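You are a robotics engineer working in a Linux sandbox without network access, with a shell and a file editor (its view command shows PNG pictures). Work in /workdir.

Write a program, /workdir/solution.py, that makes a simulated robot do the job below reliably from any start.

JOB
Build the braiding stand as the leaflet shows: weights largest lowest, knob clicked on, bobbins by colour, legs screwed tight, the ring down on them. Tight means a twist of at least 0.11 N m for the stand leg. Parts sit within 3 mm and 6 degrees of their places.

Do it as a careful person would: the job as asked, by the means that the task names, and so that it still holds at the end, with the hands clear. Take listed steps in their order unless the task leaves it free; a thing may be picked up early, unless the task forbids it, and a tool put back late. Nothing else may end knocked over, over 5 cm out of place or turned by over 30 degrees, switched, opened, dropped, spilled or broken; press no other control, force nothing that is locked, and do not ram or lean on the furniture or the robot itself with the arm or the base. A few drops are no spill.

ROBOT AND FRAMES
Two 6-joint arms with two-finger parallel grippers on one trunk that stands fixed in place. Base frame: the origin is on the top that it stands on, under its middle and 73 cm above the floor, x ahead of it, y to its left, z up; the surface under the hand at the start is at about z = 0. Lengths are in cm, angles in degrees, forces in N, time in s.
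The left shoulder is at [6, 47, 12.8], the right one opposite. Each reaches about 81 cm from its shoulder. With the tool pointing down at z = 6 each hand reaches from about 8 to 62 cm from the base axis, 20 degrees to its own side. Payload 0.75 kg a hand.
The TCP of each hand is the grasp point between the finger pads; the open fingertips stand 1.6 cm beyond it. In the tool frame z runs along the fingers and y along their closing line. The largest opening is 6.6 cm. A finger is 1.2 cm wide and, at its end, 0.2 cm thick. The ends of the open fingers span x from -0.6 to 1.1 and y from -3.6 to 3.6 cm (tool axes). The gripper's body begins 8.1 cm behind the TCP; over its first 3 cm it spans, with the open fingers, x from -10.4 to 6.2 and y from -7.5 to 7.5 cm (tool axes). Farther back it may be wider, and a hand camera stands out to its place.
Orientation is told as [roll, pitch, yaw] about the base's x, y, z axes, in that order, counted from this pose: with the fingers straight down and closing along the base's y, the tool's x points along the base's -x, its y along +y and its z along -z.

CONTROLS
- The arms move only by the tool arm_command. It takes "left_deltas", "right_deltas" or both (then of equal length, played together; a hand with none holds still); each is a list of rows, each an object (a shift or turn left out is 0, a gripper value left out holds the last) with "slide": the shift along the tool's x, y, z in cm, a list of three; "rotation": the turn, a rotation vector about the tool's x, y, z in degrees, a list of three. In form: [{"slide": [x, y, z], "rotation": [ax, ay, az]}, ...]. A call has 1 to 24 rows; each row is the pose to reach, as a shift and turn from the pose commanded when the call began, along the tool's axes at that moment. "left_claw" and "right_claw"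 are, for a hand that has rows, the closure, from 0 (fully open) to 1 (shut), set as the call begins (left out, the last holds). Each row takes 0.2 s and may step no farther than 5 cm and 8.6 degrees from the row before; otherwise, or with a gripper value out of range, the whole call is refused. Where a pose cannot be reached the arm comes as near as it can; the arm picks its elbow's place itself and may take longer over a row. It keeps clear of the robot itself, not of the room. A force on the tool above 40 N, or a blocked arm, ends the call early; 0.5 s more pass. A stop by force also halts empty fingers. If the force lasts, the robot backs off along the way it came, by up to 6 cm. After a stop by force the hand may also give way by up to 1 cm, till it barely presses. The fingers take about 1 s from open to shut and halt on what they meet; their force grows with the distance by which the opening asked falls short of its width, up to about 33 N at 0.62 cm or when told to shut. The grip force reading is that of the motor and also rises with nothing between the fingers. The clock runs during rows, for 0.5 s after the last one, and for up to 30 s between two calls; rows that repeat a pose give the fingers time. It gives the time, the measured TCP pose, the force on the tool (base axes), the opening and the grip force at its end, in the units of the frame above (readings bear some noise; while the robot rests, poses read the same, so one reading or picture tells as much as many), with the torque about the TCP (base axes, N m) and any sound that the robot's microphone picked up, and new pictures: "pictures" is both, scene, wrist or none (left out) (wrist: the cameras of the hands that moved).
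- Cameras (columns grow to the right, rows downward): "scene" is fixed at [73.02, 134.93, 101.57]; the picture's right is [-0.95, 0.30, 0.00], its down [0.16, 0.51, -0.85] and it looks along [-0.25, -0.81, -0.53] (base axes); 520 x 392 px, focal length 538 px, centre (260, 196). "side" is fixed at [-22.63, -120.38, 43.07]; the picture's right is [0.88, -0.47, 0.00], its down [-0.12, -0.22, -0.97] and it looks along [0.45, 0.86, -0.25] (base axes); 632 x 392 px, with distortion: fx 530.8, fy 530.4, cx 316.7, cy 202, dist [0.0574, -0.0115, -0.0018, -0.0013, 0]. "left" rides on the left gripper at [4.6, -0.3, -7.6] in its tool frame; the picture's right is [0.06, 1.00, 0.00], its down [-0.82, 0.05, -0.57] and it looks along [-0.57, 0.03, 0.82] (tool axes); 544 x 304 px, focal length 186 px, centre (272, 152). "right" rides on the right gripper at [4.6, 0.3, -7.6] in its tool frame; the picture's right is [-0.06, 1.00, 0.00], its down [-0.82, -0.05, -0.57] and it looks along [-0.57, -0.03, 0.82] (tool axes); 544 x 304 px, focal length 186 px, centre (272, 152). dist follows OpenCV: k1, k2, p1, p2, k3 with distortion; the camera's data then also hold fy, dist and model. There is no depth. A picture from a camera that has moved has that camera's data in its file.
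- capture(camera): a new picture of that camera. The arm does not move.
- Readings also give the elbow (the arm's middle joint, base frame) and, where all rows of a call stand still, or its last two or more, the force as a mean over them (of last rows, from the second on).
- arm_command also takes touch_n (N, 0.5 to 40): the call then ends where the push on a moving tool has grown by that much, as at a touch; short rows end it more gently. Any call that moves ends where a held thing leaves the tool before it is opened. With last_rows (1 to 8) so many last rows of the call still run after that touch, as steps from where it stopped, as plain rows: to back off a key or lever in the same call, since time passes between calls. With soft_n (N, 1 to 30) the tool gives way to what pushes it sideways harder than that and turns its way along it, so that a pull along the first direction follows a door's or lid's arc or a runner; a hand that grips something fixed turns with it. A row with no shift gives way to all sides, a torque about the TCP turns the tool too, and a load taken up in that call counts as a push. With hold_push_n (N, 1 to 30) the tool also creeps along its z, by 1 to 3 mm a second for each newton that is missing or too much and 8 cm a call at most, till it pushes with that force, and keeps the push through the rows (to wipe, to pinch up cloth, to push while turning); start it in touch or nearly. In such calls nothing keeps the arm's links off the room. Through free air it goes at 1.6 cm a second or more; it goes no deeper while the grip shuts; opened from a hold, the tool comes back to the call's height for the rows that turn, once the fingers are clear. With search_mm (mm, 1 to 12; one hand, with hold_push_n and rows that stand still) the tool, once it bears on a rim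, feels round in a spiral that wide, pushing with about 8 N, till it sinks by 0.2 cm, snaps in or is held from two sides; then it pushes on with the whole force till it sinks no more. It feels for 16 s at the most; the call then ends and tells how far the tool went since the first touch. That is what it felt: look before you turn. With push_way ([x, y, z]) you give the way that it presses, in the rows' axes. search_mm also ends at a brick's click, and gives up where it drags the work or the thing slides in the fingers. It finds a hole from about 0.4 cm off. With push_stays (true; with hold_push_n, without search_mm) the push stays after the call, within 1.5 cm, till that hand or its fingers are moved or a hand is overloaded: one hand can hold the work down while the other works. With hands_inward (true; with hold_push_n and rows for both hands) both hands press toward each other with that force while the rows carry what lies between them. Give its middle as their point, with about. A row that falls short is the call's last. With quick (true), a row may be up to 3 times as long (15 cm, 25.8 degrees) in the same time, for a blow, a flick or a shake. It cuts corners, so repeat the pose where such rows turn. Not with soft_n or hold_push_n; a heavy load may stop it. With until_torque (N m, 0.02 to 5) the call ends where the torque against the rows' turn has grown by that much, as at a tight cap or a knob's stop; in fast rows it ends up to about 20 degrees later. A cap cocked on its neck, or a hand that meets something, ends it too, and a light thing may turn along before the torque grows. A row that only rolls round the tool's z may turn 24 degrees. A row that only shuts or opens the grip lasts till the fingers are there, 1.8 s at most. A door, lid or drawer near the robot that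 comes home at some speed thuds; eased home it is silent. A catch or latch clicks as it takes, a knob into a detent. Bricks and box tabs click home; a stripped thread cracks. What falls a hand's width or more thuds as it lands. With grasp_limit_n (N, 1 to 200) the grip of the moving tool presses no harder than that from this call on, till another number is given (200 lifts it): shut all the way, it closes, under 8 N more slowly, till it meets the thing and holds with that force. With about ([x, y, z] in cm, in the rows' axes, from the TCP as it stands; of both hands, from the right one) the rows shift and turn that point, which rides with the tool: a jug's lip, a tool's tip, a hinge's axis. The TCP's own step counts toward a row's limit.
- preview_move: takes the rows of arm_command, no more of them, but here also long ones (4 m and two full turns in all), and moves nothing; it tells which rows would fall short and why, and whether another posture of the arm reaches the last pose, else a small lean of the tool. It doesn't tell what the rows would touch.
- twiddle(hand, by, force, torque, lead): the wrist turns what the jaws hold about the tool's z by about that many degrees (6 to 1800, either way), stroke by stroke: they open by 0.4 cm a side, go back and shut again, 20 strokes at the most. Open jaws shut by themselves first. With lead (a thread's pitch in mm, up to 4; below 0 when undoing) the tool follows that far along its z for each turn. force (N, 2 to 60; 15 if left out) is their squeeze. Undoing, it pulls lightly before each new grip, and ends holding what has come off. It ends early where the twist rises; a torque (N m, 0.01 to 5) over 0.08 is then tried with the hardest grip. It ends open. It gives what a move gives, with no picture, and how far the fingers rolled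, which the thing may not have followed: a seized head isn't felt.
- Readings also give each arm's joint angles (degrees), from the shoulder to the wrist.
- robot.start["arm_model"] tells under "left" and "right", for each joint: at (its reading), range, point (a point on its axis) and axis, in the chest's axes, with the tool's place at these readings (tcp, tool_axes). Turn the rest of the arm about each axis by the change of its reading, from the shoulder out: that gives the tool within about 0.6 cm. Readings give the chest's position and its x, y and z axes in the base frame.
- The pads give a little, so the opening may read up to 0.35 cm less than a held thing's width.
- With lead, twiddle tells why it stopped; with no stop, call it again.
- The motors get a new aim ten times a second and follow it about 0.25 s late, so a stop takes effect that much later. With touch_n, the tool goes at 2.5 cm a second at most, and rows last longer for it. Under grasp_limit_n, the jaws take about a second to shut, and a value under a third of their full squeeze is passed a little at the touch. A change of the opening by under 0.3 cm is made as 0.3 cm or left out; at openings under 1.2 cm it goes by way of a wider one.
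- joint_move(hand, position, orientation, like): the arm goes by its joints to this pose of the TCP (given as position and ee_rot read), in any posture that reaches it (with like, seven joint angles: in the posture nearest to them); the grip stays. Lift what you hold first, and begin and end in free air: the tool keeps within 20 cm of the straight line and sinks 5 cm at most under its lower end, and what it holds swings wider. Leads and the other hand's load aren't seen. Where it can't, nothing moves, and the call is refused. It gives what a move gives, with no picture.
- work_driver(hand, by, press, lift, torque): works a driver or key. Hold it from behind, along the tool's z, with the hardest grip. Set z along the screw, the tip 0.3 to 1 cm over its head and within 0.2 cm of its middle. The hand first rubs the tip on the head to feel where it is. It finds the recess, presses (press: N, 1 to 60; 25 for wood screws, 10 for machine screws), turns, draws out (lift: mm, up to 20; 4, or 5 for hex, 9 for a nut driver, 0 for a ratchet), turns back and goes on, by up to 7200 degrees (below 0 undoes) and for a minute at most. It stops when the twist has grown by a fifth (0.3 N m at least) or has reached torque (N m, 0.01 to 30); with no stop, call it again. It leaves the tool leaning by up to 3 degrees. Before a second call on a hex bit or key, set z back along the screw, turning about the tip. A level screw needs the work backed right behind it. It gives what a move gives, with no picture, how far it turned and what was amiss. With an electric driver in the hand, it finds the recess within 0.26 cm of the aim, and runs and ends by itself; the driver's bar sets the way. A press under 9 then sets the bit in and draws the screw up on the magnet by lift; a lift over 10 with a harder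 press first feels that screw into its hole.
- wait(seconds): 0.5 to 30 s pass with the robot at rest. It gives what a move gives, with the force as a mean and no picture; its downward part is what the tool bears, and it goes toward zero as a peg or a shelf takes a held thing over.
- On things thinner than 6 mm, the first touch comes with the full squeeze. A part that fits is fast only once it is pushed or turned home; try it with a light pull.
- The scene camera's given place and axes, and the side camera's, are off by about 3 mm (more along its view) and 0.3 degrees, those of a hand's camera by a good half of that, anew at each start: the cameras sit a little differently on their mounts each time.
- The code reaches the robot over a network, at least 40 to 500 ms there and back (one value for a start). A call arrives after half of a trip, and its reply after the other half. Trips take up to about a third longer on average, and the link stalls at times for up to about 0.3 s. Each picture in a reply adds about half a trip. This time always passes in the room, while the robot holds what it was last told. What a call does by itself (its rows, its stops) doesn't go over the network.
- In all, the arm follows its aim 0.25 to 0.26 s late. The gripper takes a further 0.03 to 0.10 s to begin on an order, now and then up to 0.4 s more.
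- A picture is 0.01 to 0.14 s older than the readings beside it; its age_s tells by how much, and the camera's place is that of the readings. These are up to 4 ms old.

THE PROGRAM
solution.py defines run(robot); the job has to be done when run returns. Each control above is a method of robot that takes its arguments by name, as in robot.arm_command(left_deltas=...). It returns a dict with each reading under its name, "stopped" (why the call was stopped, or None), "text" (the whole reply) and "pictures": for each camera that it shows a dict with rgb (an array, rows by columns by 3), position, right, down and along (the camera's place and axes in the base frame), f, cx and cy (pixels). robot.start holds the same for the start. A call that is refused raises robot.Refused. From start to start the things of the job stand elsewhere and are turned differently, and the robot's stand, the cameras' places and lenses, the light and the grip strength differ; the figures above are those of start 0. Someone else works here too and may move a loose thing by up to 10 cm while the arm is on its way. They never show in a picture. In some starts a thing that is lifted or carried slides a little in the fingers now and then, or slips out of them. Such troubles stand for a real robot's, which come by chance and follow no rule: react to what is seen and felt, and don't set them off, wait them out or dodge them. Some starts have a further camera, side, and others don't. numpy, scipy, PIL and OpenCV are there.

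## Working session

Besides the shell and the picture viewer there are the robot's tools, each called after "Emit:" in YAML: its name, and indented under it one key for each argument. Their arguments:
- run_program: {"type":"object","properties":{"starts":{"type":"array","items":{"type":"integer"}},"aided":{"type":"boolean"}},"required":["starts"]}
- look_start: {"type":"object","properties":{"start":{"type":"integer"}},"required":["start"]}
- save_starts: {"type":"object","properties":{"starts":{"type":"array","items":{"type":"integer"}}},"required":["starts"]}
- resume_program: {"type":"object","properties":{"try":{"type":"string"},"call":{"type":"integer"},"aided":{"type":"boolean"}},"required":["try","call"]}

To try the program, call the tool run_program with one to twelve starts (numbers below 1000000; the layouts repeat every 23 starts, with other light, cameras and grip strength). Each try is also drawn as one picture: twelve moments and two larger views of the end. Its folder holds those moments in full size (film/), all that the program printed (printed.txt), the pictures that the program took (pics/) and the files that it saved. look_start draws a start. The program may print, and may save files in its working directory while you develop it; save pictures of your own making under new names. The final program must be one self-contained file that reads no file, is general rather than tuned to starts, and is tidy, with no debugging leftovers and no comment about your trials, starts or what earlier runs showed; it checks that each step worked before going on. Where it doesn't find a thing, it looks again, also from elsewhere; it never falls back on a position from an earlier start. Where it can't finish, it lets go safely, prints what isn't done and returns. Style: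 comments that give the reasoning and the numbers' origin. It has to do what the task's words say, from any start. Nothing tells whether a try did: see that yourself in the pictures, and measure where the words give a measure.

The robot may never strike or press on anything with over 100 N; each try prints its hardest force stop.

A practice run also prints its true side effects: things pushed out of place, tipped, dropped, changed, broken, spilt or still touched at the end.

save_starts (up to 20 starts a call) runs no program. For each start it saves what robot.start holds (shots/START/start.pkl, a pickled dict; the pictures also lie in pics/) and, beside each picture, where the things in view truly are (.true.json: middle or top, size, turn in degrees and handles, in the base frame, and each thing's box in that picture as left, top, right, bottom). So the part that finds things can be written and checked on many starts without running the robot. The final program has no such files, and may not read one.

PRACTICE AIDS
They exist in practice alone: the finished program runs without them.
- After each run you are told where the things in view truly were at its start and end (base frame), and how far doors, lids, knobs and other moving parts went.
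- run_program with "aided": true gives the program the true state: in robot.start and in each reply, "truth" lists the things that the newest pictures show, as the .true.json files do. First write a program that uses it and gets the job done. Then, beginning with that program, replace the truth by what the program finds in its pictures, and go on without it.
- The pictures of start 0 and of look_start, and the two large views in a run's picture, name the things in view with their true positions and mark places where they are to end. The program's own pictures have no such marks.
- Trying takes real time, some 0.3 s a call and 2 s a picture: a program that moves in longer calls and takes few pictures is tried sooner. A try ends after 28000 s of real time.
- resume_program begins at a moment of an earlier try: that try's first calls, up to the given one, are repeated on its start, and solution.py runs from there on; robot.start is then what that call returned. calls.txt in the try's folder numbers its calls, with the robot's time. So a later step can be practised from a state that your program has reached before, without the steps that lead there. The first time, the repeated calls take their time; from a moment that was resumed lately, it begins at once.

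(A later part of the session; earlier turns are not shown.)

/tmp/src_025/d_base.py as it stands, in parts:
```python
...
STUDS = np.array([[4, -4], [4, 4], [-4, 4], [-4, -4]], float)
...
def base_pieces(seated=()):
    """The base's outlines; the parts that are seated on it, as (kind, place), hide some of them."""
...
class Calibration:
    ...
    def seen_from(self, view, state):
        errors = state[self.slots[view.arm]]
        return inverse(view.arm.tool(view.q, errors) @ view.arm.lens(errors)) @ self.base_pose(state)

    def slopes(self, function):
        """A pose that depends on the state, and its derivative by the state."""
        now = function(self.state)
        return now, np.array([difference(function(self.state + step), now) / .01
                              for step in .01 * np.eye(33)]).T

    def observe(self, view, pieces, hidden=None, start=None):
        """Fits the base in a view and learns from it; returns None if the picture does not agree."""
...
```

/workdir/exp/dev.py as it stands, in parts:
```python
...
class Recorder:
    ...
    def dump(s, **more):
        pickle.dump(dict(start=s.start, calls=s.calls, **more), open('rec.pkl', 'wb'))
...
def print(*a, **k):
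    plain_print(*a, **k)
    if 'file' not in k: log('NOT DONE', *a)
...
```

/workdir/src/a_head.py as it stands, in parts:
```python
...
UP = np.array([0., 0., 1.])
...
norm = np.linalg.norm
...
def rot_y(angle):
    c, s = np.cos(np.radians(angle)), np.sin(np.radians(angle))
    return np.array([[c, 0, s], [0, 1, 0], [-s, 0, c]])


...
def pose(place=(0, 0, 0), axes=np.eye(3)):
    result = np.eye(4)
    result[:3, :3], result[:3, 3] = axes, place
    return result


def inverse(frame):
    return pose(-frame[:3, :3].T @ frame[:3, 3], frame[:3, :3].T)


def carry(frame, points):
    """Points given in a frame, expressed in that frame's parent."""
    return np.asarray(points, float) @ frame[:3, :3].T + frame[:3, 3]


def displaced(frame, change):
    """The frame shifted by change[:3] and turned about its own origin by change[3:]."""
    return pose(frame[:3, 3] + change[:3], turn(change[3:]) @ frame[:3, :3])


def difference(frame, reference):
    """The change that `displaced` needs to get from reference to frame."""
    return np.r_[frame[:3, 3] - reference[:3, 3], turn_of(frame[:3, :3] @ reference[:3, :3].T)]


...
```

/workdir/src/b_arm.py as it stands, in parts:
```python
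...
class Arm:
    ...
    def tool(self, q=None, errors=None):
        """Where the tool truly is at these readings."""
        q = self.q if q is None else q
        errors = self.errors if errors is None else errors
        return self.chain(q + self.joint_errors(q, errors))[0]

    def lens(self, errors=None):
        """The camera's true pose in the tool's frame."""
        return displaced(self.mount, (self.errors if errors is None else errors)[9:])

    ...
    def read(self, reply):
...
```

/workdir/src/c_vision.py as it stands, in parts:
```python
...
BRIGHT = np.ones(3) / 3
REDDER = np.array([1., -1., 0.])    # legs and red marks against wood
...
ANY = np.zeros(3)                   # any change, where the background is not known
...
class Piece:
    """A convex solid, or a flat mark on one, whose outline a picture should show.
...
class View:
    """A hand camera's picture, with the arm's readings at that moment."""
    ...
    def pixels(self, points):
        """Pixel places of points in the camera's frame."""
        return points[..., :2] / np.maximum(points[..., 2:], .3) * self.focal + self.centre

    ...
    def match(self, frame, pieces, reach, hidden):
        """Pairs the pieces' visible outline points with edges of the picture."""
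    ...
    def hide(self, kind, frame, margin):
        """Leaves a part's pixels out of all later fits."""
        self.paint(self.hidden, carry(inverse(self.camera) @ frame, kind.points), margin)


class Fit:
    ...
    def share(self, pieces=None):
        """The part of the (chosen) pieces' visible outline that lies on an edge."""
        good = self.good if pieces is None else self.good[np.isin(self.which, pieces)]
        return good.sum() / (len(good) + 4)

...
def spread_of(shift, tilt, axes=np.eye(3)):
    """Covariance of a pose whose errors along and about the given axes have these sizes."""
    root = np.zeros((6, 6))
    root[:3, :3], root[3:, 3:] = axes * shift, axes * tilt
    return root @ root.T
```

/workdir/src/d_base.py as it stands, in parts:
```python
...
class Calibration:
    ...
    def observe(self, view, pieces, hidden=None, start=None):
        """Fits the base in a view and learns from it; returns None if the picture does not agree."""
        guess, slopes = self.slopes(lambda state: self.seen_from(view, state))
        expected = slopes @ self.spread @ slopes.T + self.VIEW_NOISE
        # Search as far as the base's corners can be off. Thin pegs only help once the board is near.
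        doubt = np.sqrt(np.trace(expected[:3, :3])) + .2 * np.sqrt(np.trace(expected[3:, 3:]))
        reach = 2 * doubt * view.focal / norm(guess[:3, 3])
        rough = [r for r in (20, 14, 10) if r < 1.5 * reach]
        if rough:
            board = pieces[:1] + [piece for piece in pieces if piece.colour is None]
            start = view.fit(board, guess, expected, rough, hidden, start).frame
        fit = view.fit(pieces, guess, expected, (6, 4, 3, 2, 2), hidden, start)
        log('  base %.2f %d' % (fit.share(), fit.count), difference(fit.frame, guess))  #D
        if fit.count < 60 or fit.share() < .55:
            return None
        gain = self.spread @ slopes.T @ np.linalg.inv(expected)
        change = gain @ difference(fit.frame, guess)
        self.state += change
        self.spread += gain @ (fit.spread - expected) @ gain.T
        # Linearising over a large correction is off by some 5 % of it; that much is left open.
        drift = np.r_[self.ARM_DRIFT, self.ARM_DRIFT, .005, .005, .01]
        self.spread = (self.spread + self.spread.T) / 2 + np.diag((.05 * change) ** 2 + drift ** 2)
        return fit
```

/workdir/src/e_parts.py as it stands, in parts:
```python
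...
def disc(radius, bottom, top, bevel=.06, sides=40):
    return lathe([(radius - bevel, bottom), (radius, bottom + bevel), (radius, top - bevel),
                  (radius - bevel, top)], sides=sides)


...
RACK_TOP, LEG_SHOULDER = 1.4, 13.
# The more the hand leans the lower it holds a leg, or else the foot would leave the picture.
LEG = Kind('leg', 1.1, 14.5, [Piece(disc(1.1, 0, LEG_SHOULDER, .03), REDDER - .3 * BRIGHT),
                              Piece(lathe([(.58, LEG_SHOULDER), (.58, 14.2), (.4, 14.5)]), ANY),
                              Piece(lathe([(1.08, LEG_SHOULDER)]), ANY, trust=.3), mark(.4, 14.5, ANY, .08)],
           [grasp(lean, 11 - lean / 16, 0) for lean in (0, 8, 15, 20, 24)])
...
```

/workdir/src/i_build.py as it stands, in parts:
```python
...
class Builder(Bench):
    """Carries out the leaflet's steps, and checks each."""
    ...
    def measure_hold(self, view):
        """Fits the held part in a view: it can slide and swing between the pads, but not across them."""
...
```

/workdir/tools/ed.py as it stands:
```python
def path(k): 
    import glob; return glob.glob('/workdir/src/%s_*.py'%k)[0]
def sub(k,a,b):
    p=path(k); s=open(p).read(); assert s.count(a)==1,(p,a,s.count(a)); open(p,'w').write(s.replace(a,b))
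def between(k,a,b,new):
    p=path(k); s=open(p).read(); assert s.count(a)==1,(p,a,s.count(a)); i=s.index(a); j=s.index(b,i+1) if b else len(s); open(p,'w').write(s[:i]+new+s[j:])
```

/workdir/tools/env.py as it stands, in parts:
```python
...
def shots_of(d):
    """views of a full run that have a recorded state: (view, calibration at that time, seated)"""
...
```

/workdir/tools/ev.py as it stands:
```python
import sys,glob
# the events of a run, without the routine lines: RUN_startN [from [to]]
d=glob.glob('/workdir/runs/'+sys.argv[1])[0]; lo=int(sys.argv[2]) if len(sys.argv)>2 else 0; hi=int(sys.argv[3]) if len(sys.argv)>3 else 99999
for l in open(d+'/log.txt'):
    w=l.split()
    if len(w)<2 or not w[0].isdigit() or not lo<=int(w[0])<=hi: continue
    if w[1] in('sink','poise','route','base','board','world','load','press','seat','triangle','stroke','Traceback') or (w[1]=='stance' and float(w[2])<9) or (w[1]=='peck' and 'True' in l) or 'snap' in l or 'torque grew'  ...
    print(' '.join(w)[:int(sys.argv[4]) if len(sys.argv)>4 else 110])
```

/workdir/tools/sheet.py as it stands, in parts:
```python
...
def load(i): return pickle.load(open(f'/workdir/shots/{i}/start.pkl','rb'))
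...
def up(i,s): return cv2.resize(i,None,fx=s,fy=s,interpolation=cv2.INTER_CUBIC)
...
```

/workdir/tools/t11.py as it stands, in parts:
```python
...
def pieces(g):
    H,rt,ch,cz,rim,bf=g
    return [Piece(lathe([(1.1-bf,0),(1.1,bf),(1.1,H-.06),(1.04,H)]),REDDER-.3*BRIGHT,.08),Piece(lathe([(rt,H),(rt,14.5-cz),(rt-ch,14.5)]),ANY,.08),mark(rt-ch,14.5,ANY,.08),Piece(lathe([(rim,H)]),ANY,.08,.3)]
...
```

View /workdir/view/a.png

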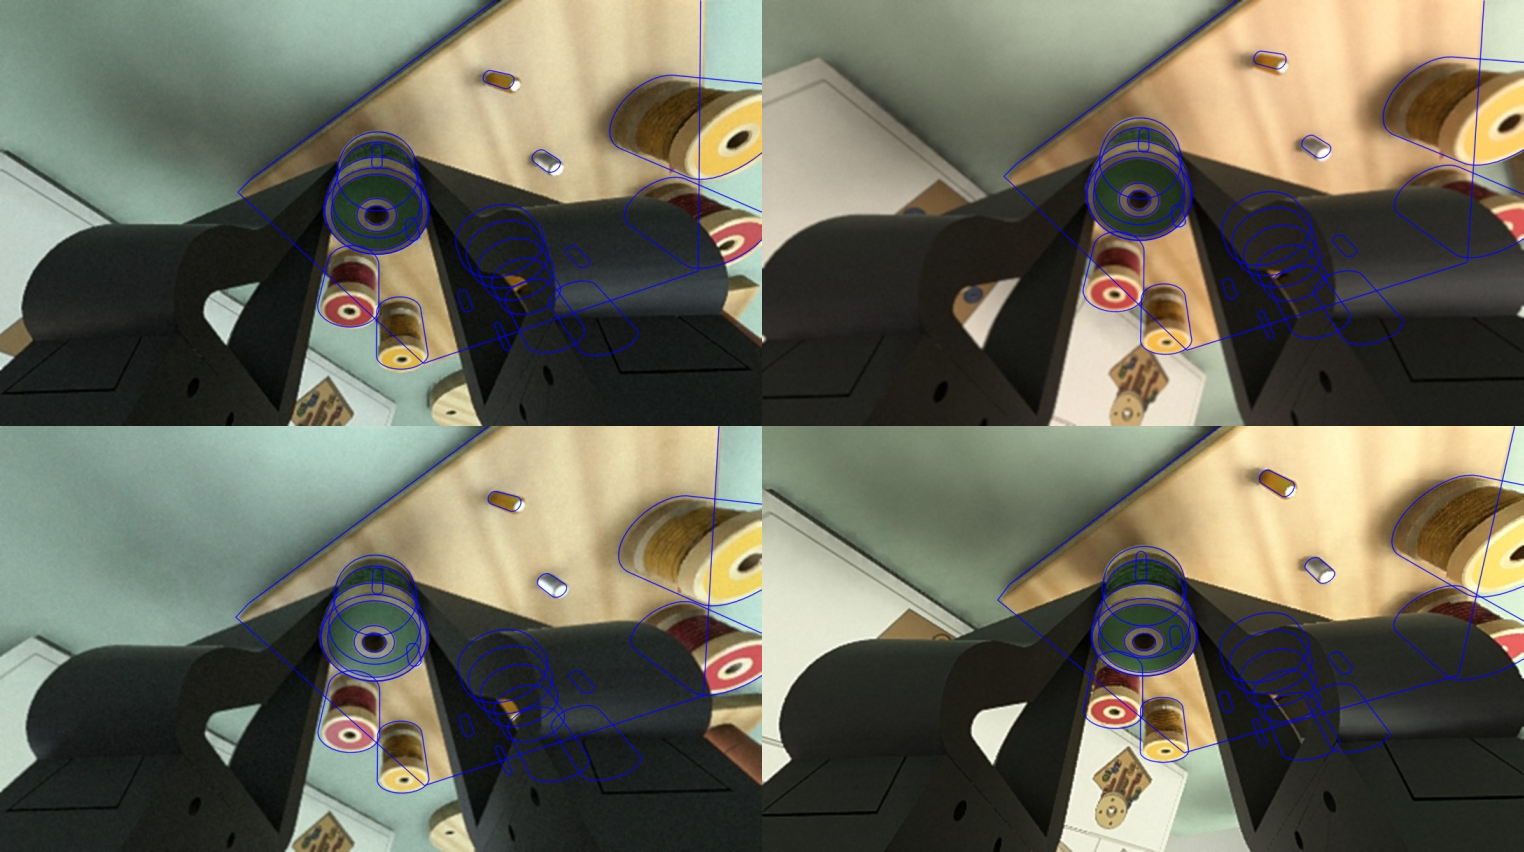

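```bash
cd /workdir && python3 - <<'EOF'
import cv2,numpy as np,glob
fs=[glob.glob('runs/030_start77/s%04d*'%a)[0] for a in(696,702,717,724,770,790,797,808)]
ims=[cv2.resize(cv2.imread(f)[60:460,390:690],None,fx=1.3,fy=1.3,interpolation=cv2.INTER_CUBIC) for f in fs]
cv2.imwrite('view/a.png',np.vstack([np.hstack(ims[i:i+4]) for i in range(0,len(ims),4)]))
EOF
for d in runs/025* runs/030*; do awk '/INSTALL/{k=$3} k=="leg"&&/peck/{printf "%s ", $0}' $d/log.txt | sed 's/[0-9]* *peck \[[^]]*\]//g; s/False/x/g; s/True/OK/g; s/  */ /g; s/ -0.[789][0-9]* *\]/]/g' | cut -c1-260; echo; done
```

```text
 x [ 0.15 0.07 -0.09] OK [-0.18 -0.01] OK [-0.27 -0.07] OK [-0.28 -0.12] OK [-0.28 -0.14] 

 OK [ 0.11 -0.05] OK [ 0.12 0.11] OK [ 0.18 0.08] OK [ 0.16 0.07] 


 x [-0.09 -0.05 0. ] x [0.03 0.11 0. ] x [ 0.06 -0.02 -0.02] x [ 0.2 -0.1 0.01] x [-0.01 0.17 0.28] x [ 0.02 -0.1 0.01] x [-0.08 0.19 0. ] x [-0.23 0.01 0.01] OK [ 0.07 -0.01] x [0.04 0.13 0.02] OK [-0.11 -0.17] OK [-0.07 0.] OK [-0.18 -0.12] OK [-0.22 -0.13] 


 OK [-0.1 0.23] x [ 0.13 -0.08 -0. ] OK [-0.28 0.23] OK [-0.01 0.11] OK [-0.2 0.31] 


 OK [-0.11 0.06] x [0.36 0.01 0.01] OK [-0.09 -0.01] OK [-0.17 0.11] x [ 0.3 0.04 -0. ] x [ 0.2 0.1 -0.01] x [ 0.24 0.16 -0.03] x [ 0.15 0.14 -0.03] x [ 0.24 0.12 -0.09] x [ 0.1 0.14 -0.1 ] x [-0.09 -0.05 -0.46] x [ 0.16 0.01 -0.11] x [ 0.09 0.03 -0.13] x [ 0.

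 OK [-0.16 0.05] x [0.01 0.27 0.01] x [0.09 0.33 0.01] x [ 0.16 0.31 -0.02] x [ 0.34 0.35 -0.01] x [ 0.13 0.24 -0.02] x [ 0. 0.19 -0.02] x [ 0.02 0.12 -0.03] x [0.11 0.12 0. ] x [-0.06 0.16 -0.03] x [-0.09 0.02 0. ] OK [-0.25 -0.06] OK [-0.06 0.03] x [-0.12 0.

 OK [-0.2 -0.23] OK [-0.19 -0.14] OK [-0.09 -0.23] OK [-0.19 -0.3] 


 OK [-0.23 0.01 -1.08] x [0.14 0.11 0.02] OK [-0.21 -0.05] OK [-0.11 -0.06] OK [-0.26 -0.1] 

 OK [-0.14 -0.09] x [ 0.09 0.15 -0.02] OK [-0.24 -0.02 -1. ] OK [-0.28 -0.17] OK [-0.29 -0.15] 

 OK [-0.24 0.02] OK [-0.29 -0.06] OK [-0.22 -0.18] OK [-0.21 -0.11] 

 OK [ 0.12 0.02 -1.01] OK [ 0.05 0.08] OK [ 0.13 0.05] OK [ 0.19 0.09] 

 x [0.25 0.24 0.03] OK [-0.07 -0.08] OK [-0.08 -0.04] x [-0.1 0.08 0.08] OK [-0.16 -0.1] OK [-0.22 -0.17] 

 OK [-0.08 0.04] OK [-0.25 -0.12] OK [-0.29 -0.12] OK [-0.26 -0.13] 

 x [ 0.18 -0.34 0.05] OK [-0.06 0.14] OK [-0.13 0.32] OK [-0.15 0.19] OK [-0.26 0.34] 

 OK [-0.2 -0.05] OK [-0.2 -0.1] x [ 0.24 0.22 -0.03] OK [-0.26 -0.03] OK [-0.28 -0.14] 

 OK [-0.06 -0.11] OK [-0.1 0.08] x [0.27 0.29 0.01] OK [-0.13 -0.06] OK [-0.14 -0.04] 

 OK [-0.12 0.11] OK [-0.1 0.17] OK [-0.17 0.23] x [ 0.03 -0.01 0.04] x [-0.01 -0.08 0.01] x [-0.01 -0.05 0.06] x [-0.07 -0.01 0.08] x [0.1 0.15 0.01] x [-0.06 0.06 0.08] x [ 0.3 -0.23 0.07] x [ 0.18 -0.09 0.05] x [-0.11 -0.09 0.06] x [-0.09 0.18 0.08] x [ 0.05

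 OK [-0.24 -0.16] OK [-0.2 -0.2] OK [-0.2 -0.07] OK [-0.2 -0.15] 

 x [ 0.09 0.16 -0.03] OK [-0.2 -0.15] OK [-0.17 -0.31] OK [-0.06 -0.2] x [ 0.13 0.21 -0.01] OK [-0.02 -0.06] 

 OK [-0.05 0.22] OK [-0.06 0.21] OK [-0.12 0.25] OK [-0.15 0.27] 
```

View /workdir/view/a.png

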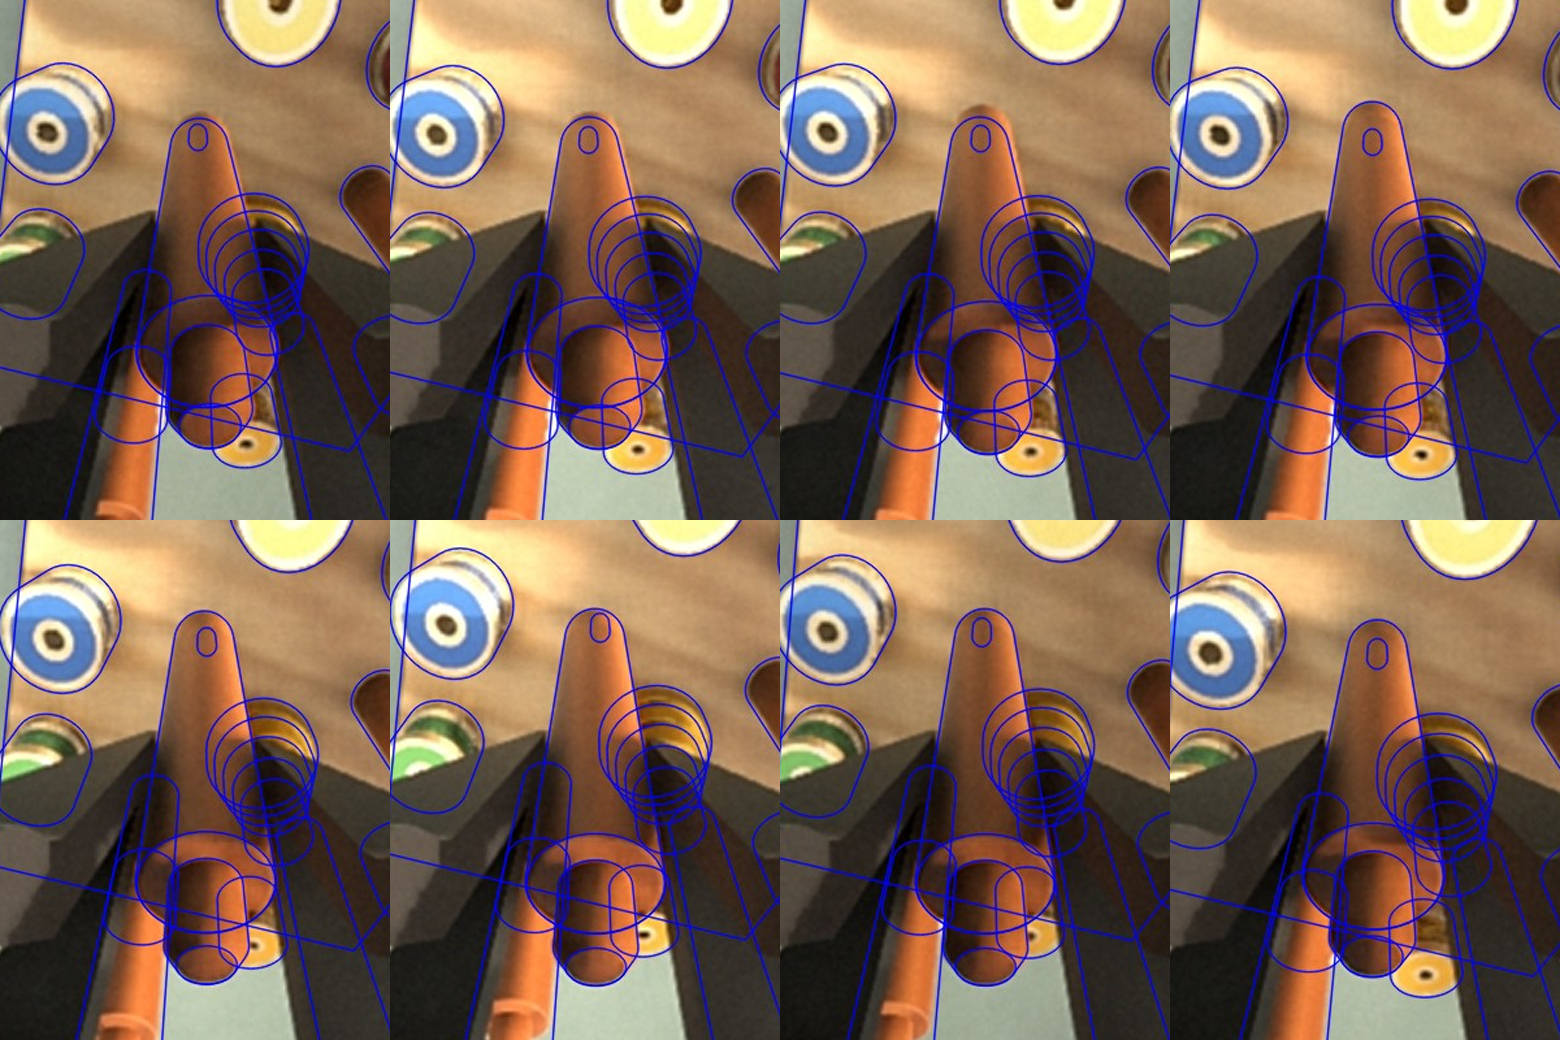

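```bash
cd /workdir && cat > tools/t44.py <<'EOF'
exec(open('/workdir/tools/env.py').read())
ims=[]
for v,C,se in shots_of('runs/030_start77'):
    if v.i in(696,717):
        arm=v.arm; kind=arm.load; back=inverse(arm.lens()); guess,axes=back@arm.held,back[:3,:3]
        lever=np.eye(6); lever[:3,3:]=np.radians(np.cross(np.eye(3),guess[:3,3]-carry(back,UP*0))).T
        slide,swing=.25,3
        spread=lever@spread_of((slide,.08,slide),(1,swing,.01),axes)@lever.T
        for angle in (0,1,2,3,-3):
            start=displaced(guess,lever@np.r_[0,0,0,axes@(0,angle,0)])
            fit=v.fit(kind.pieces,guess,spread,(6,4,3,2,2),v.fingers,start)
            print(v.i,angle,'%.2f'%fit.share(),fit.count,len(fit.good),difference(arm.lens()@fit.frame,arm.held))
            if angle in(0,3):
                pts,nor,tg,wh,tr=v.match(fit.frame,kind.pieces,6,v.fingers)
                s=8; o=up(v.rgb,s); px=v.pixels(carry(fit.frame,pts))
                for a,b,t in zip(px,tg,tr):
                    cv2.circle(o,tuple(((a+.5)*s).astype(int)),2,(0,0,255),-1)
                    cv2.circle(o,tuple(((b+.5)*s).astype(int)),2,(0,255,0) if t else (0,0,0),-1)
                ims.append(o[60*s:215*s,248*s:296*s])
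cv2.imwrite('view/a.png',np.hstack(ims)[...,::-1])
EOF
python3 tools/t44.py
```

```text
696 0 0.84 128 149 [ 0.21  0.04  0.01 -0.16  0.88 -0.  ]
696 1 0.84 128 149 [ 0.21  0.04  0.01 -0.17  0.88 -0.  ]
696 2 0.84 128 149 [ 0.21  0.04  0.01 -0.17  0.88  0.  ]
696 3 0.84 128 149 [ 0.21  0.04  0.01 -0.16  0.88 -0.  ]
696 -3 0.84 127 147 [-0.01  0.   -0.01 -0.   -0.12  0.  ]
717 0 0.83 130 153 [ 0.07  0.01  0.   -0.04  0.3  -0.  ]
717 1 0.82 131 156 [ 0.43  0.06  0.04 -0.25  1.91 -0.  ]
717 2 0.82 131 156 [ 0.43  0.06  0.04 -0.25  1.91 -0.  ]
717 3 0.81 130 156 [ 0.43  0.06  0.04 -0.25  1.91 -0.  ]
717 -3 0.82 128 152 [-0.01 -0.   -0.    0.   -0.03 -0.  ]
```

View /workdir/view/a.png

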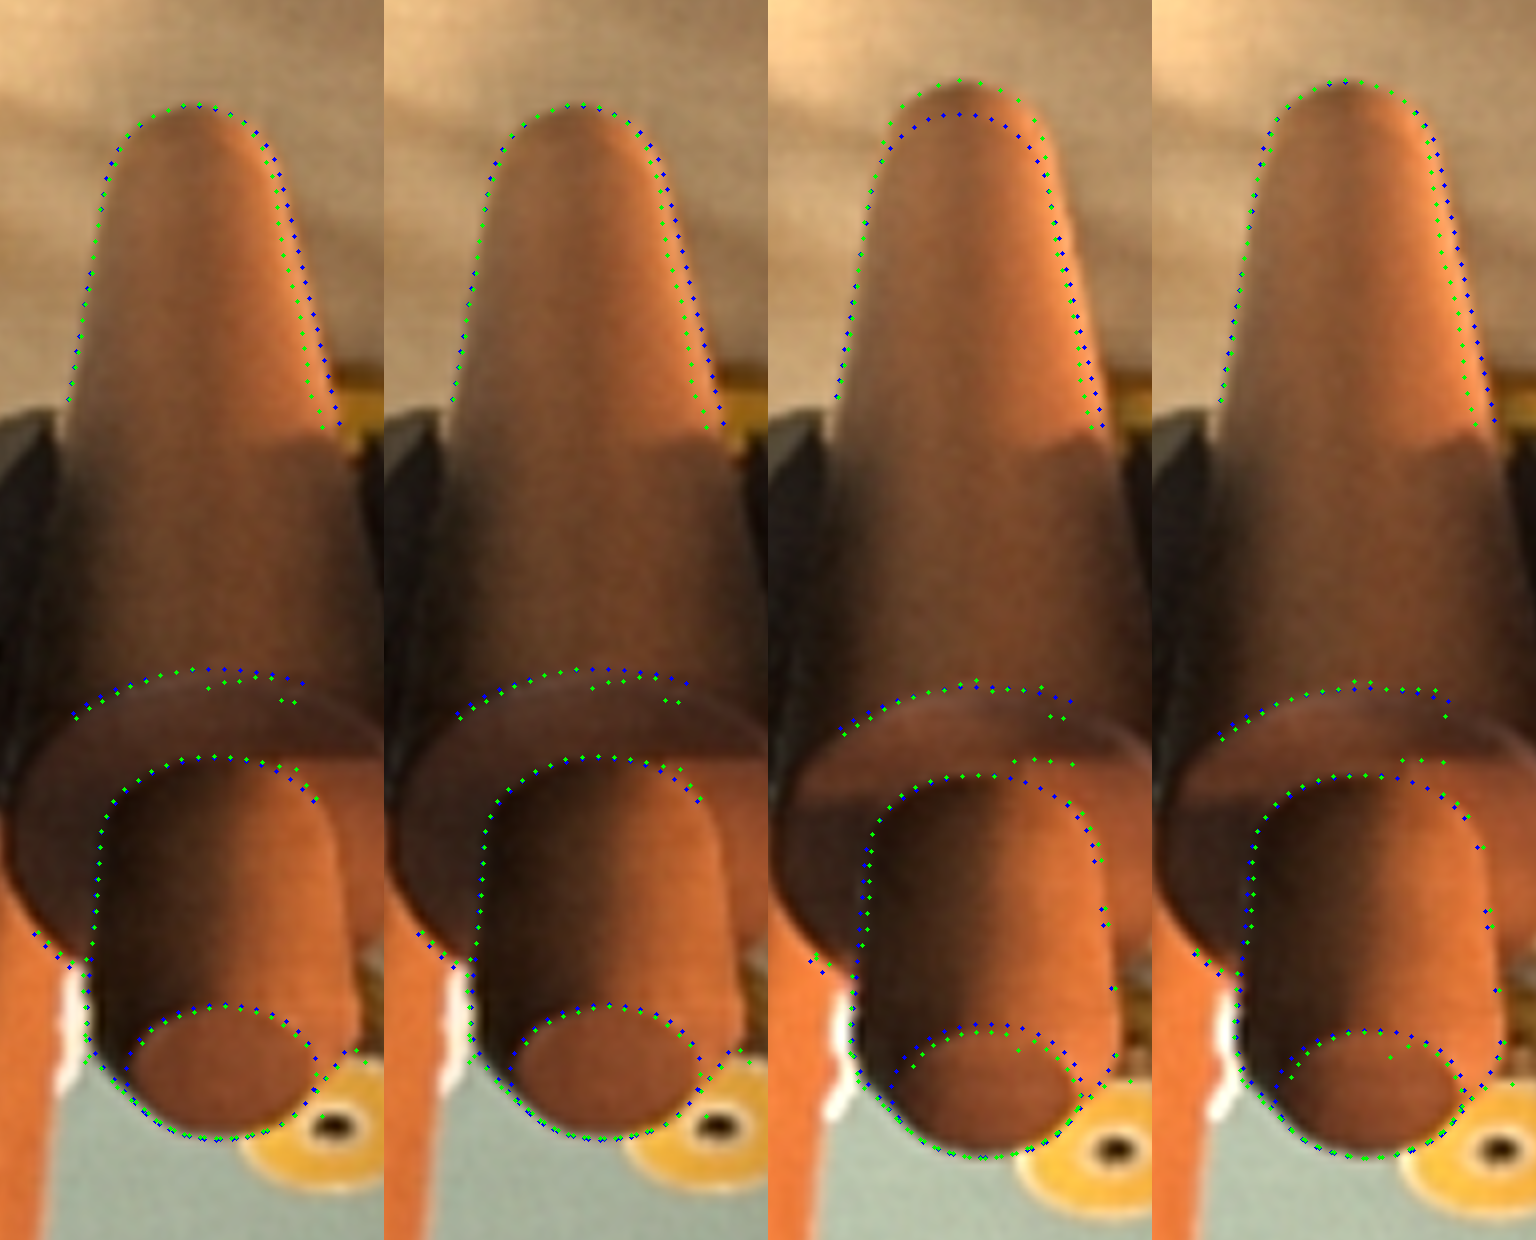

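```bash
cd /workdir && cat > tools/t45.py <<'EOF'
exec(open('/workdir/tools/env.py').read())
import pickle,os,copy
# cache of all views with a held leg: (run, call, view, base, is seat view, stud)
if not os.path.exists('/tmp/legs.pkl'):
    out=[]
    for d in sorted(glob.glob('runs/025*')+glob.glob('runs/030*')):
        L=[l.split() for l in open(d+'/log.txt') if len(l.split())>1 and l.split()[0].isdigit()]
        seats={int(w[0]) for w in L if w[1]=='seat'}
        try:
          for v,C,se in shots_of(d):
            if v.tag=='load' and v.arm.load is LEG:
                out.append((d[5:],v.i,v.rgb,v.focal,v.centre,v.fingers,v.arm.lens(),v.arm.held.copy(),inverse(C.base)@v.arm.tool(),v.i in seats))
        except Exception as e: print(d,e)
    pickle.dump(out,open('/tmp/legs.pkl','wb'))
out=pickle.load(open('/tmp/legs.pkl','rb')); print(len(out))
class A: pass
def mk(o):
    v=View.__new__(View); _,v.i,v.rgb,v.focal,v.centre,v.fingers,lens,held,tool,seat=o
    v.log=np.log(v.rgb.astype(np.float32)+10); v.hidden=v.fingers; a=A(); a.lens=lambda:lens; a.held=held.copy(); a.load=LEG; a.width=2; v.arm=a
    return v
B=Builder.__new__(Builder); body=LEG.pieces[0]
variants={'now':REDDER-.3*BRIGHT,'any':ANY,'red':REDDER,'red+':REDDER+.3*BRIGHT}
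for name,col in variants.items():
    body.colour=col; E=[];S=[]
    for o in out:
        if not o[-1]: continue
        v=mk(o); lg=[]
        def log(*a): lg.append(a)
        B.measure_hold(v); foot=carry(o[8],v.arm.held[:3,3]); stud=STUDS[norm(STUDS-foot[:2],axis=1).argmin()]
        e=o[8][:3,:3].T@np.r_[foot[:2]-stud,0]; E.append(e[:2]); S.append(float(lg[0][0].split()[1]))
    E=np.array(E); print(name,len(E),'mean',E.mean(0),'sd',E.std(0),'p90',np.percentile(abs(E),90,axis=0),'max',abs(E).max(0),'share',np.percentile(S,[0,10,50]))
EOF
time python3 tools/t45.py
```

```text
306
now 81 mean [ 0. -0.] sd [0.1  0.05] p90 [0.09 0.04] max [0.58 0.44] share [0.39 0.84 0.89]
any 81 mean [0.01 0.  ] sd [0.08 0.06] p90 [0.09 0.05] max [0.4  0.44] share [0.44 0.83 0.9 ]
red 81 mean [ 0.02 -0.01] sd [0.05 0.03] p90 [0.08 0.05] max [0.26 0.1 ] share [0.5  0.8  0.88]
red+ 81 mean [ 0.29 -0.05] sd [0.15 0.07] p90 [0.46 0.12] max [0.5  0.44] share [0.27 0.57 0.67]
real	3m43.572s
user	3m41.244s
sys	0m1.977s
```

```bash
cd /workdir && sed '/^variants=/,$d' tools/t45.py > tools/t46.py && cat >> tools/t46.py <<'EOF'
variants={'now':REDDER-.3*BRIGHT,'any':ANY,'red':REDDER,'red-':REDDER-.15*BRIGHT}
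for name in sys.argv[1:]:
    body.colour=variants[name]; E=[];S=[];bad=[]
    for n,o in enumerate(out):
        if not o[-1]: continue
        for ang in (-2,2):
            v=mk(o); lg=[]
            def log(*a): lg.append(a)
            foot=carry(o[8],v.arm.held[:3,3]); stud=STUDS[norm(STUDS-foot[:2],axis=1).argmin()]
            e=o[8][:3,:3].T@np.r_[foot[:2]-stud,0]
            v.arm.held=pose(axes=rot_y(ang-np.degrees(e[0]/norm(v.arm.held[:3,3]))))@v.arm.held
            B.measure_hold(v); foot=carry(o[8],v.arm.held[:3,3])
            e=o[8][:3,:3].T@np.r_[foot[:2]-stud,0]; E.append(e[:2]); S.append(float(lg[0][0].split()[1]))
            if norm(e)>.18: bad.append((o[0][2]+'/'+o[0][-2:],o[1],e[:2].round(2).tolist()))
    E=np.array(E); print(name,len(E),'mean',E.mean(0),'sd',E.std(0),'p90',np.percentile(abs(E),90,axis=0),'max',abs(E).max(0),'share',np.percentile(S,[0,10,50]),bad,flush=True)
EOF
export OMP_NUM_THREADS=1 OPENBLAS_NUM_THREADS=1; (python3 tools/t46.py now any > /tmp/a.txt &  python3 tools/t46.py red red- > /tmp/b.txt; wait); cat /tmp/a.txt /tmp/b.txt
```

```text
306
now 162 mean [-0. -0.] sd [0.11 0.05] p90 [0.09 0.05] max [0.59 0.44] share [0.39 0.84 0.9 ] [('5/48', 594, [-0.35, -0.04]), ('5/48', 594, [-0.33, -0.04]), ('5/52', 572, [-0.49, -0.04]), ('5/52', 572, [-0.49, -0.04]), ('5/52', 596, [-0.59, -0.05]), ('5/52', 596, [-0.58, -0.05]), ('5/52', 674, [-0.32, -0.1]), ('5/57', 508, [-0.32, 0.44]), ('5/57', 508, [0.33, 0.44])]
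any 162 mean [-0.  0.] sd [0.12 0.05] p90 [0.08 0.05] max [0.74 0.44] share [0.38 0.84 0.9 ] [('5/48', 671, [-0.41, -0.06]), ('5/54', 492, [-0.32, -0.07]), ('5/57', 508, [-0.74, 0.08]), ('5/57', 508, [0.33, 0.44]), ('5/66', 497, [-0.61, 0.06]), ('5/66', 497, [0.23, -0.12]), ('0/69', 484, [-0.73, 0.01]), ('0/75', 497, [-0.56, 0.01])]
306
red 162 mean [ 0.02 -0.  ] sd [0.05 0.05] p90 [0.08 0.05] max [0.33 0.44] share [0.4  0.8  0.88] [('5/57', 508, [-0.32, 0.44]), ('5/57', 508, [0.33, 0.44])]
red- 162 mean [ 0.   -0.01] sd [0.09 0.04] p90 [0.07 0.04] max [0.54 0.44] share [0.39 0.85 0.9 ] [('5/52', 572, [-0.44, -0.03]), ('5/52', 572, [-0.37, -0.04]), ('5/52', 596, [-0.54, -0.05]), ('5/52', 596, [-0.54, -0.05]), ('5/52', 674, [-0.31, -0.1]), ('5/57', 508, [-0.32, 0.44])]
```

```bash
cd /workdir && python3 - <<'EOF'
exec(open('tools/ed.py').read())
sub('e',"Piece(disc(1.1, 0, LEG_SHOULDER, .03), REDDER - .3 * BRIGHT)","Piece(disc(1.1, 0, LEG_SHOULDER, .03), REDDER)")
sub('d',"""learns from it; returns None if the picture does not agree.""","""learns from it; tells whether the picture agrees.""")
sub('d',"""        if fit.count < 60 or fit.share() < .55:
            return None
""","""        if fit.count < 60 or fit.share() < .55:
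            # From right above, the board's rim blurs into its shadow; then the pegs have to vouch for it.
            return fit.share(range(1, len(pieces))) > .5 and norm(difference(fit.frame, guess)[:3]) < .3
""")
sub('d',"""drift ** 2)
        return fit""","""drift ** 2)
        return True""")
EOF
grep -n "observe(" src/*.py | cut -c1-170; cat > tools/t47.py <<'EOF'
exec(open('/workdir/tools/env.py').read())
for d,ii in (('030_start72',(403,405)),('030_start73',(394,396)),('030_start76',(375,377)),('030_start79',(398,400,407)),('029_start9',(490,492))):
  for v,C,se in shots_of('runs/'+d):
    if v.i in ii:
        v.hide(v.arm.load,v.arm.tool()@v.arm.held,5); P=base_pieces(se)
        guess,sl=C.slopes(lambda s:C.seen_from(v,s)); ex=sl@C.spread@sl.T+C.VIEW_NOISE
        f=v.fit(P,guess,ex,(6,4,3,2,2)); print(d,v.i,'%.2f pegs %.2f'%(f.share(),f.share(range(1,len(P)))),(f.which>0).sum(),C.observe(v,P))
B=Builder.__new__(Builder)
def log(*a): print(*a)
for v,C,se in shots_of('runs/030_start77'):
    if v.i in(696,702,708,717,724,762): B.measure_hold(v)
EOF
python3 tools/t47.py
```

```text
src/d_base.py:80:    def observe(self, view, pieces, hidden=None, start=None):
src/h_bench.py:138:                if self.calibration.observe(view, base_pieces(self.seated), start=start):
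src/h_bench.py:156:            self.calibration.observe(views[-1], base_pieces())
src/i_build.py:101:        seen = self.calibration.observe(view, base_pieces(self.seated))
src/i_build.py:361:        seen = self.calibration.observe(view, base_pieces(self.seated))
src/i_build.py:402:            seen = self.calibration.observe(view, base_pieces(self.seated))
030_start72 403 0.37 pegs 0.57 50 True
030_start72 405 0.35 pegs 0.51 57 True
030_start73 394 0.37 pegs 0.57 52 True
030_start73 396 0.31 pegs 0.52 57 True
030_start76 375 0.34 pegs 0.62 49 True
030_start76 377 0.33 pegs 0.62 59 True
030_start79 398 0.38 pegs 0.58 55 True
030_start79 400 0.35 pegs 0.60 63 True
030_start79 407 0.52 pegs 0.45 61 False
029_start9 490 0.45 pegs 0.60 51 True
029_start9 492 0.46 pegs 0.61 58 True
  load 0.82 125 [ 0.22 -0.05  0.02  0.19  1.    0.  ] 2.07
  load 0.83 126 [ 0.2  -0.08 -0.03  0.33  0.61 -0.  ] 2.07
  load 0.79 125 [ 0.26 -0.05  0.02  0.2   1.11 -0.  ] 2.07
  load 0.80 128 [ 0.43 -0.01  0.04  0.04  1.94 -0.  ] 2.07
  load 0.81 134 [ 0.01 -0.05 -0.    0.19  0.03 -0.  ] 2.07
  load 0.77 133 [ 0.22 -0.02  0.01  0.07  1.03  0.  ] 2.07
```

```bash
cd /workdir && awk '$1>=200 && $1<=275' runs/030_start72/log.txt | grep 'peck\|load\|INST\|lean' | cut -c1-120; awk '$1>=400 && $1<=500' runs/030_start74/log.txt | grep 'peck\|load\|INST\|lean' | cut -c1-120 | sed -n '1,24p';  python3 tools/ev.py 030_start74 130 300 150; grep world runs/030_start74/log.txt | cut -c1-900 | head -3
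```

```text
 200   load 0.80 32 [ 0.02 -0.04 -0.1  -0.01  0.46  0.  ] 2.09
 202   load 0.82 33 [ 0.   -0.01 -0.01  0.03 -0.04 -0.  ] 2.09
 208  peck [-0. -0.] True [-0.05  0.06 -0.73]
 217 INSTALL yellow bobbin [-3.1   9.21  2.2 ]
 217   right lean 15 [ 77.83  -3.95 139.     4.99  28.93 -18.46] [56.17 44.03 57.51 -0.92 61.56 -2.28]
 229   load 0.72 215 [ 0.12 -0.04  0.07  0.28  0.01  0.  ] 3.01
 231   load 0.70 210 [ 0.   -0.    0.01  0.13  0.01  0.  ] 3.01
 235  peck [-0. -0.] False [-0.06 -0.    0.05]
 237   load 0.70 210 [-0.    0.   -0.   -0.05 -0.02  0.  ] 3.01
 244  peck [ 0.04 -0.  ] False [-0.02 -0.03  0.05]
 246   load 0.70 208 [-0.   -0.   -0.01  0.   -0.07  0.  ] 3.01
 250  peck [0.08 0.04] False [ 0.05 -0.    0.05]
 252   load 0.70 207 [-0.    0.    0.01 -0.04  0.02  0.  ] 3.01
 258  peck [0.04 0.12] False [-0.01  0.    0.05]
 260   load 0.66 197 [-0.01  0.01  0.01 -0.13 -0.09  0.  ] 3.01
 268  peck [0.04 0.16] True [-0.14  0.14 -0.75]
 273   load 0.70 211 [ 0.01 -0.02 -0.03  0.29 -0.08 -0.  ] 3.01
 401  peck [-0. -0.] True [ 0.    0.01 -0.76]
 405   load 0.83 230 [-0.    0.01  0.02 -0.02 -0.06  0.  ] 2.79
 408 INSTALL red bobbin [3.1  9.21 2.2 ]
 408   left lean 22 [-57.35  53.71  45.08  -4.82  60.92  22.29] [-49.22  13.86 109.91 -16.93  68.9  130.19]
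 424   load 0.72 202 [-0.13  0.04  0.16 -0.9  -0.72  0.  ] 2.82
 426   load 0.67 190 [-0.02 -0.02 -0.07 -0.13 -1.05  0.  ] 2.82
 430  peck [-0. -0.] False [-0.05 -0.19  0.05]
 432   load 0.75 209 [-0.   -0.01  0.11  0.45  1.04  0.  ] 2.81
 437  peck [-0.    0.04] False [ 0.   -0.02 -0.07]
 439   load 0.64 183 [ 0.01 -0.03 -0.13  0.44 -0.9  -0.  ] 2.81
 444  peck [-0.    0.08] False [ 0.05 -0.01  0.05]
 446   load 0.68 194 [-0.01 -0.01 -0.03  0.13 -0.07 -0.  ] 2.81
 453  peck [-0.08  0.08] True [-0.22  0.04 -1.01]
 457   load 0.72 203 [ 0.   -0.01 -0.    0.07  0.03 -0.  ] 2.81
 460 INSTALL red bobbin [-3.1  -9.21  2.2 ]
 460   right lean 0 [ 33.96  11.07 115.46   4.06  56.07   5.84] [74.82 28.48 82.67  4.06 71.36 49.09]
 476   load 0.83 256 [-0.04  0.04  0.01 -0.22 -0.1  -0.  ] 3.02
 478   load 0.84 256 [ 0.01  0.   -0.03 -0.07  0.04 -0.  ] 3.02
 487  peck [-0. -0.] True [ 0.06 -0.05 -0.95]
 491   load 0.83 253 [-0.02 -0.   -0.02  0.1  -0.41 -0.  ] 3.02
 494 INSTALL green bobbin [9.21 3.1  2.2 ]
 494   left lean 15 [-65.43  51.22  48.37   4.46  65.73  -3.95] [-57.24  13.62 108.88   0.93  42.71   8.17]
131 grip 3.22 [ 0.06 0. -0.17 -0. 0.98 -0. ]
155 INSTALL smallest weight [0. 0. 5.8]
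155 move 55.6 relay 59.0 [ 63.27 -17.11 -0.01] 0
167 stray [21.84 -1.69 2.95] 0.62 76 76
167 move 24.8 relay 25.9 [21.84 -1.69 2.95] 76
167 right lean 28 [ 60.49 12.94 123.52 97.05 22.65 67.96] [73.9 27.52 83.71 2.18 43.33 3.98]
173 close smallest weight 0.40 67 [21.72 -2.62 2.15] 90
173 close knob 0.30 13 [20.43 -2.98 0.01] 0
173 move 55.6 relay 59.0 [ 63.27 -17.11 -0.01] 0
220 move 63.9 relay 67.3 [ 63.59 -16.95 0.04] 0
277 move 54.7 relay 58.1 [ 63.48 -17.19 0. ] 0
277 right lean 20 [ 27.46 54.67 43.03 -1.32 65.41 -164.04] [ 66.92 40.2 59.17 22.92 75.13 111.35]
281 close smallest weight 0.97 141 [ 63.56 -17.01 -0.32] 0
281 close knob 0.19 11 [ 65.19 -16.93 -0.01] 0
289 grip 2.50 [-0.13 0. 0.45 0. 0.31 -0. ]
  66 world [('leg', [21.5, 41.5, 1.4], 0.81), ('leg', [20.5, 25.5, 1.4], 0.78), ('leg', [21.0, 31.0, 1.4], 0.78), ('leg', [21.5, 36.5, 1.4], 0.76), ('ring', [36.1, 33.1, -0.0], 1.0), ('large weight', [41.0, 6.1, -0.0], 0.92), ('largest weight', [9.7, -17.5, 0.2], 0.91), ('small weight', [11.9, -31.6, 0.0], 0.89), ('yellow bobbin', [26.8, -12.0, -0.0], 0.89), ('blue bobbin', [19.9, -10.3, -0.0], 0.89), ('yellow bobbin', [47.4, -17.2, -0.1], 0.88), ('green bobbin', [33.7, -7.8, 0.0], 0.88), ('green bobbin', [32.8, -15.6, 0.0], 0.88), ('red bobbin', [35.0, -26.2, 0.0], 0.88), ('smallest weight', [63.3, -17.1, -0.0], 0.88), ('blue bobbin', [42.2, -25.2, 0.0], 0.87), ('knob', [42.5, -17.1, -0.0], 0.85), ('red bobbin', [39.9, -8.0, -0.1], 0.83), ('yellow bobbin', [11.5, -31.0, -0.0], 0.83), ('yellow bobbin', [40.7, 5.2, 0.0], 0.76), ('small weight', [26.4, -11.9, -0.0], 0.67), ('small weight',
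 167 world [('leg', [21.5, 41.5, 1.4], 0.81), ('leg', [20.5, 25.5, 1.4], 0.78), ('leg', [21.0, 31.0, 1.4], 0.78), ('leg', [21.5, 36.5, 1.4], 0.76), ('ring', [36.1, 33.1, -0.0], 1.0), ('smallest weight', [63.3, -17.1, -0.0], 0.6), ('small weight', [47.5, -16.8, -0.0], 0.62), ('small weight', [63.0, -17.1, -0.1], 0.59), ('yellow bobbin', [47.6, -17.1, 0.0], 0.89), ('yellow bobbin', [27.0, -11.9, -0.1], 0.88), ('knob', [42.9, -16.9, -0.0], 0.84), ('green bobbin', [33.9, -7.7, -0.1], 0.83), ('blue bobbin', [42.5, -25.3, -0.1], 0.82), ('blue bobbin', [19.9, -10.2, -0.1], 0.81), ('green bobbin', [32.8, -15.5, -0.1], 0.79), ('red bobbin', [40.2, -7.5, -0.0], 0.77), ('red bobbin', [35.4, -26.2, -0.1], 0.75), ('smallest weight', [21.8, -1.7, 3.0], 0.62)]
 220 world [('leg', [21.5, 41.5, 1.4], 0.81), ('leg', [20.5, 25.5, 1.4], 0.78), ('leg', [21.0, 31.0, 1.4], 0.78), ('leg', [21.5, 36.5, 1.4], 0.76), ('ring', [36.1, 33.1, -0.0], 1.0), ('smallest weight', [63.6, -17.0, 0.0], 0.89), ('yellow bobbin', [47.7, -17.2, -0.1], 0.89), ('blue bobbin', [20.1, -10.2, -0.1], 0.89), ('yellow bobbin', [27.0, -11.9, -0.1], 0.89), ('green bobbin', [33.9, -7.6, -0.1], 0.88), ('red bobbin', [35.0, -26.4, 0.0], 0.88), ('blue bobbin', [42.0, -25.5, -0.0], 0.88), ('green bobbin', [32.8, -15.7, 0.0], 0.88), ('knob', [42.9, -16.9, -0.0], 0.86), ('red bobbin', [40.1, -7.7, -0.1], 0.86), ('small weight', [47.8, -16.9, -0.1], 0.65), ('small weight', [26.4, -11.8, 0.0], 0.59)]
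```

```bash
cd /workdir && ls runs/030_start74/film runs/030_start74/s02[78]* ; python3 - <<'EOF'
import cv2,numpy as np,glob
a=cv2.imread(glob.glob('runs/030_start74/s0066_world*')[0])[:760]
b=cv2.resize(cv2.imread(glob.glob('runs/030_start74/s0281_pre*')[0]),None,fx=.7,fy=.7)
c=cv2.imread(sorted(glob.glob('runs/030_start74/film/*'))[3]); c=cv2.resize(c,(int(c.shape[1]*335/c.shape[0]),335))
o=np.zeros((760,560+762,3),np.uint8); o[:,:560]=a; o[:b.shape[0],560:560+b.shape[1]]=b; o[425:760,560:560+c.shape[1]]=c
cv2.imwrite('view/a.png',o)
EOF
```

```text
runs/030_start74/s0277_world.jpg
runs/030_start74/s0281_pre.jpg

runs/030_start74/film:
00_0s.png
01_54s.png
02_119s.png
03_185s.png
04_293s.png
05_478s.png
06_749s.png
07_923s.png
08_1137s.png
09_1403s.png
10_1728s.png
11_2070s.png
```

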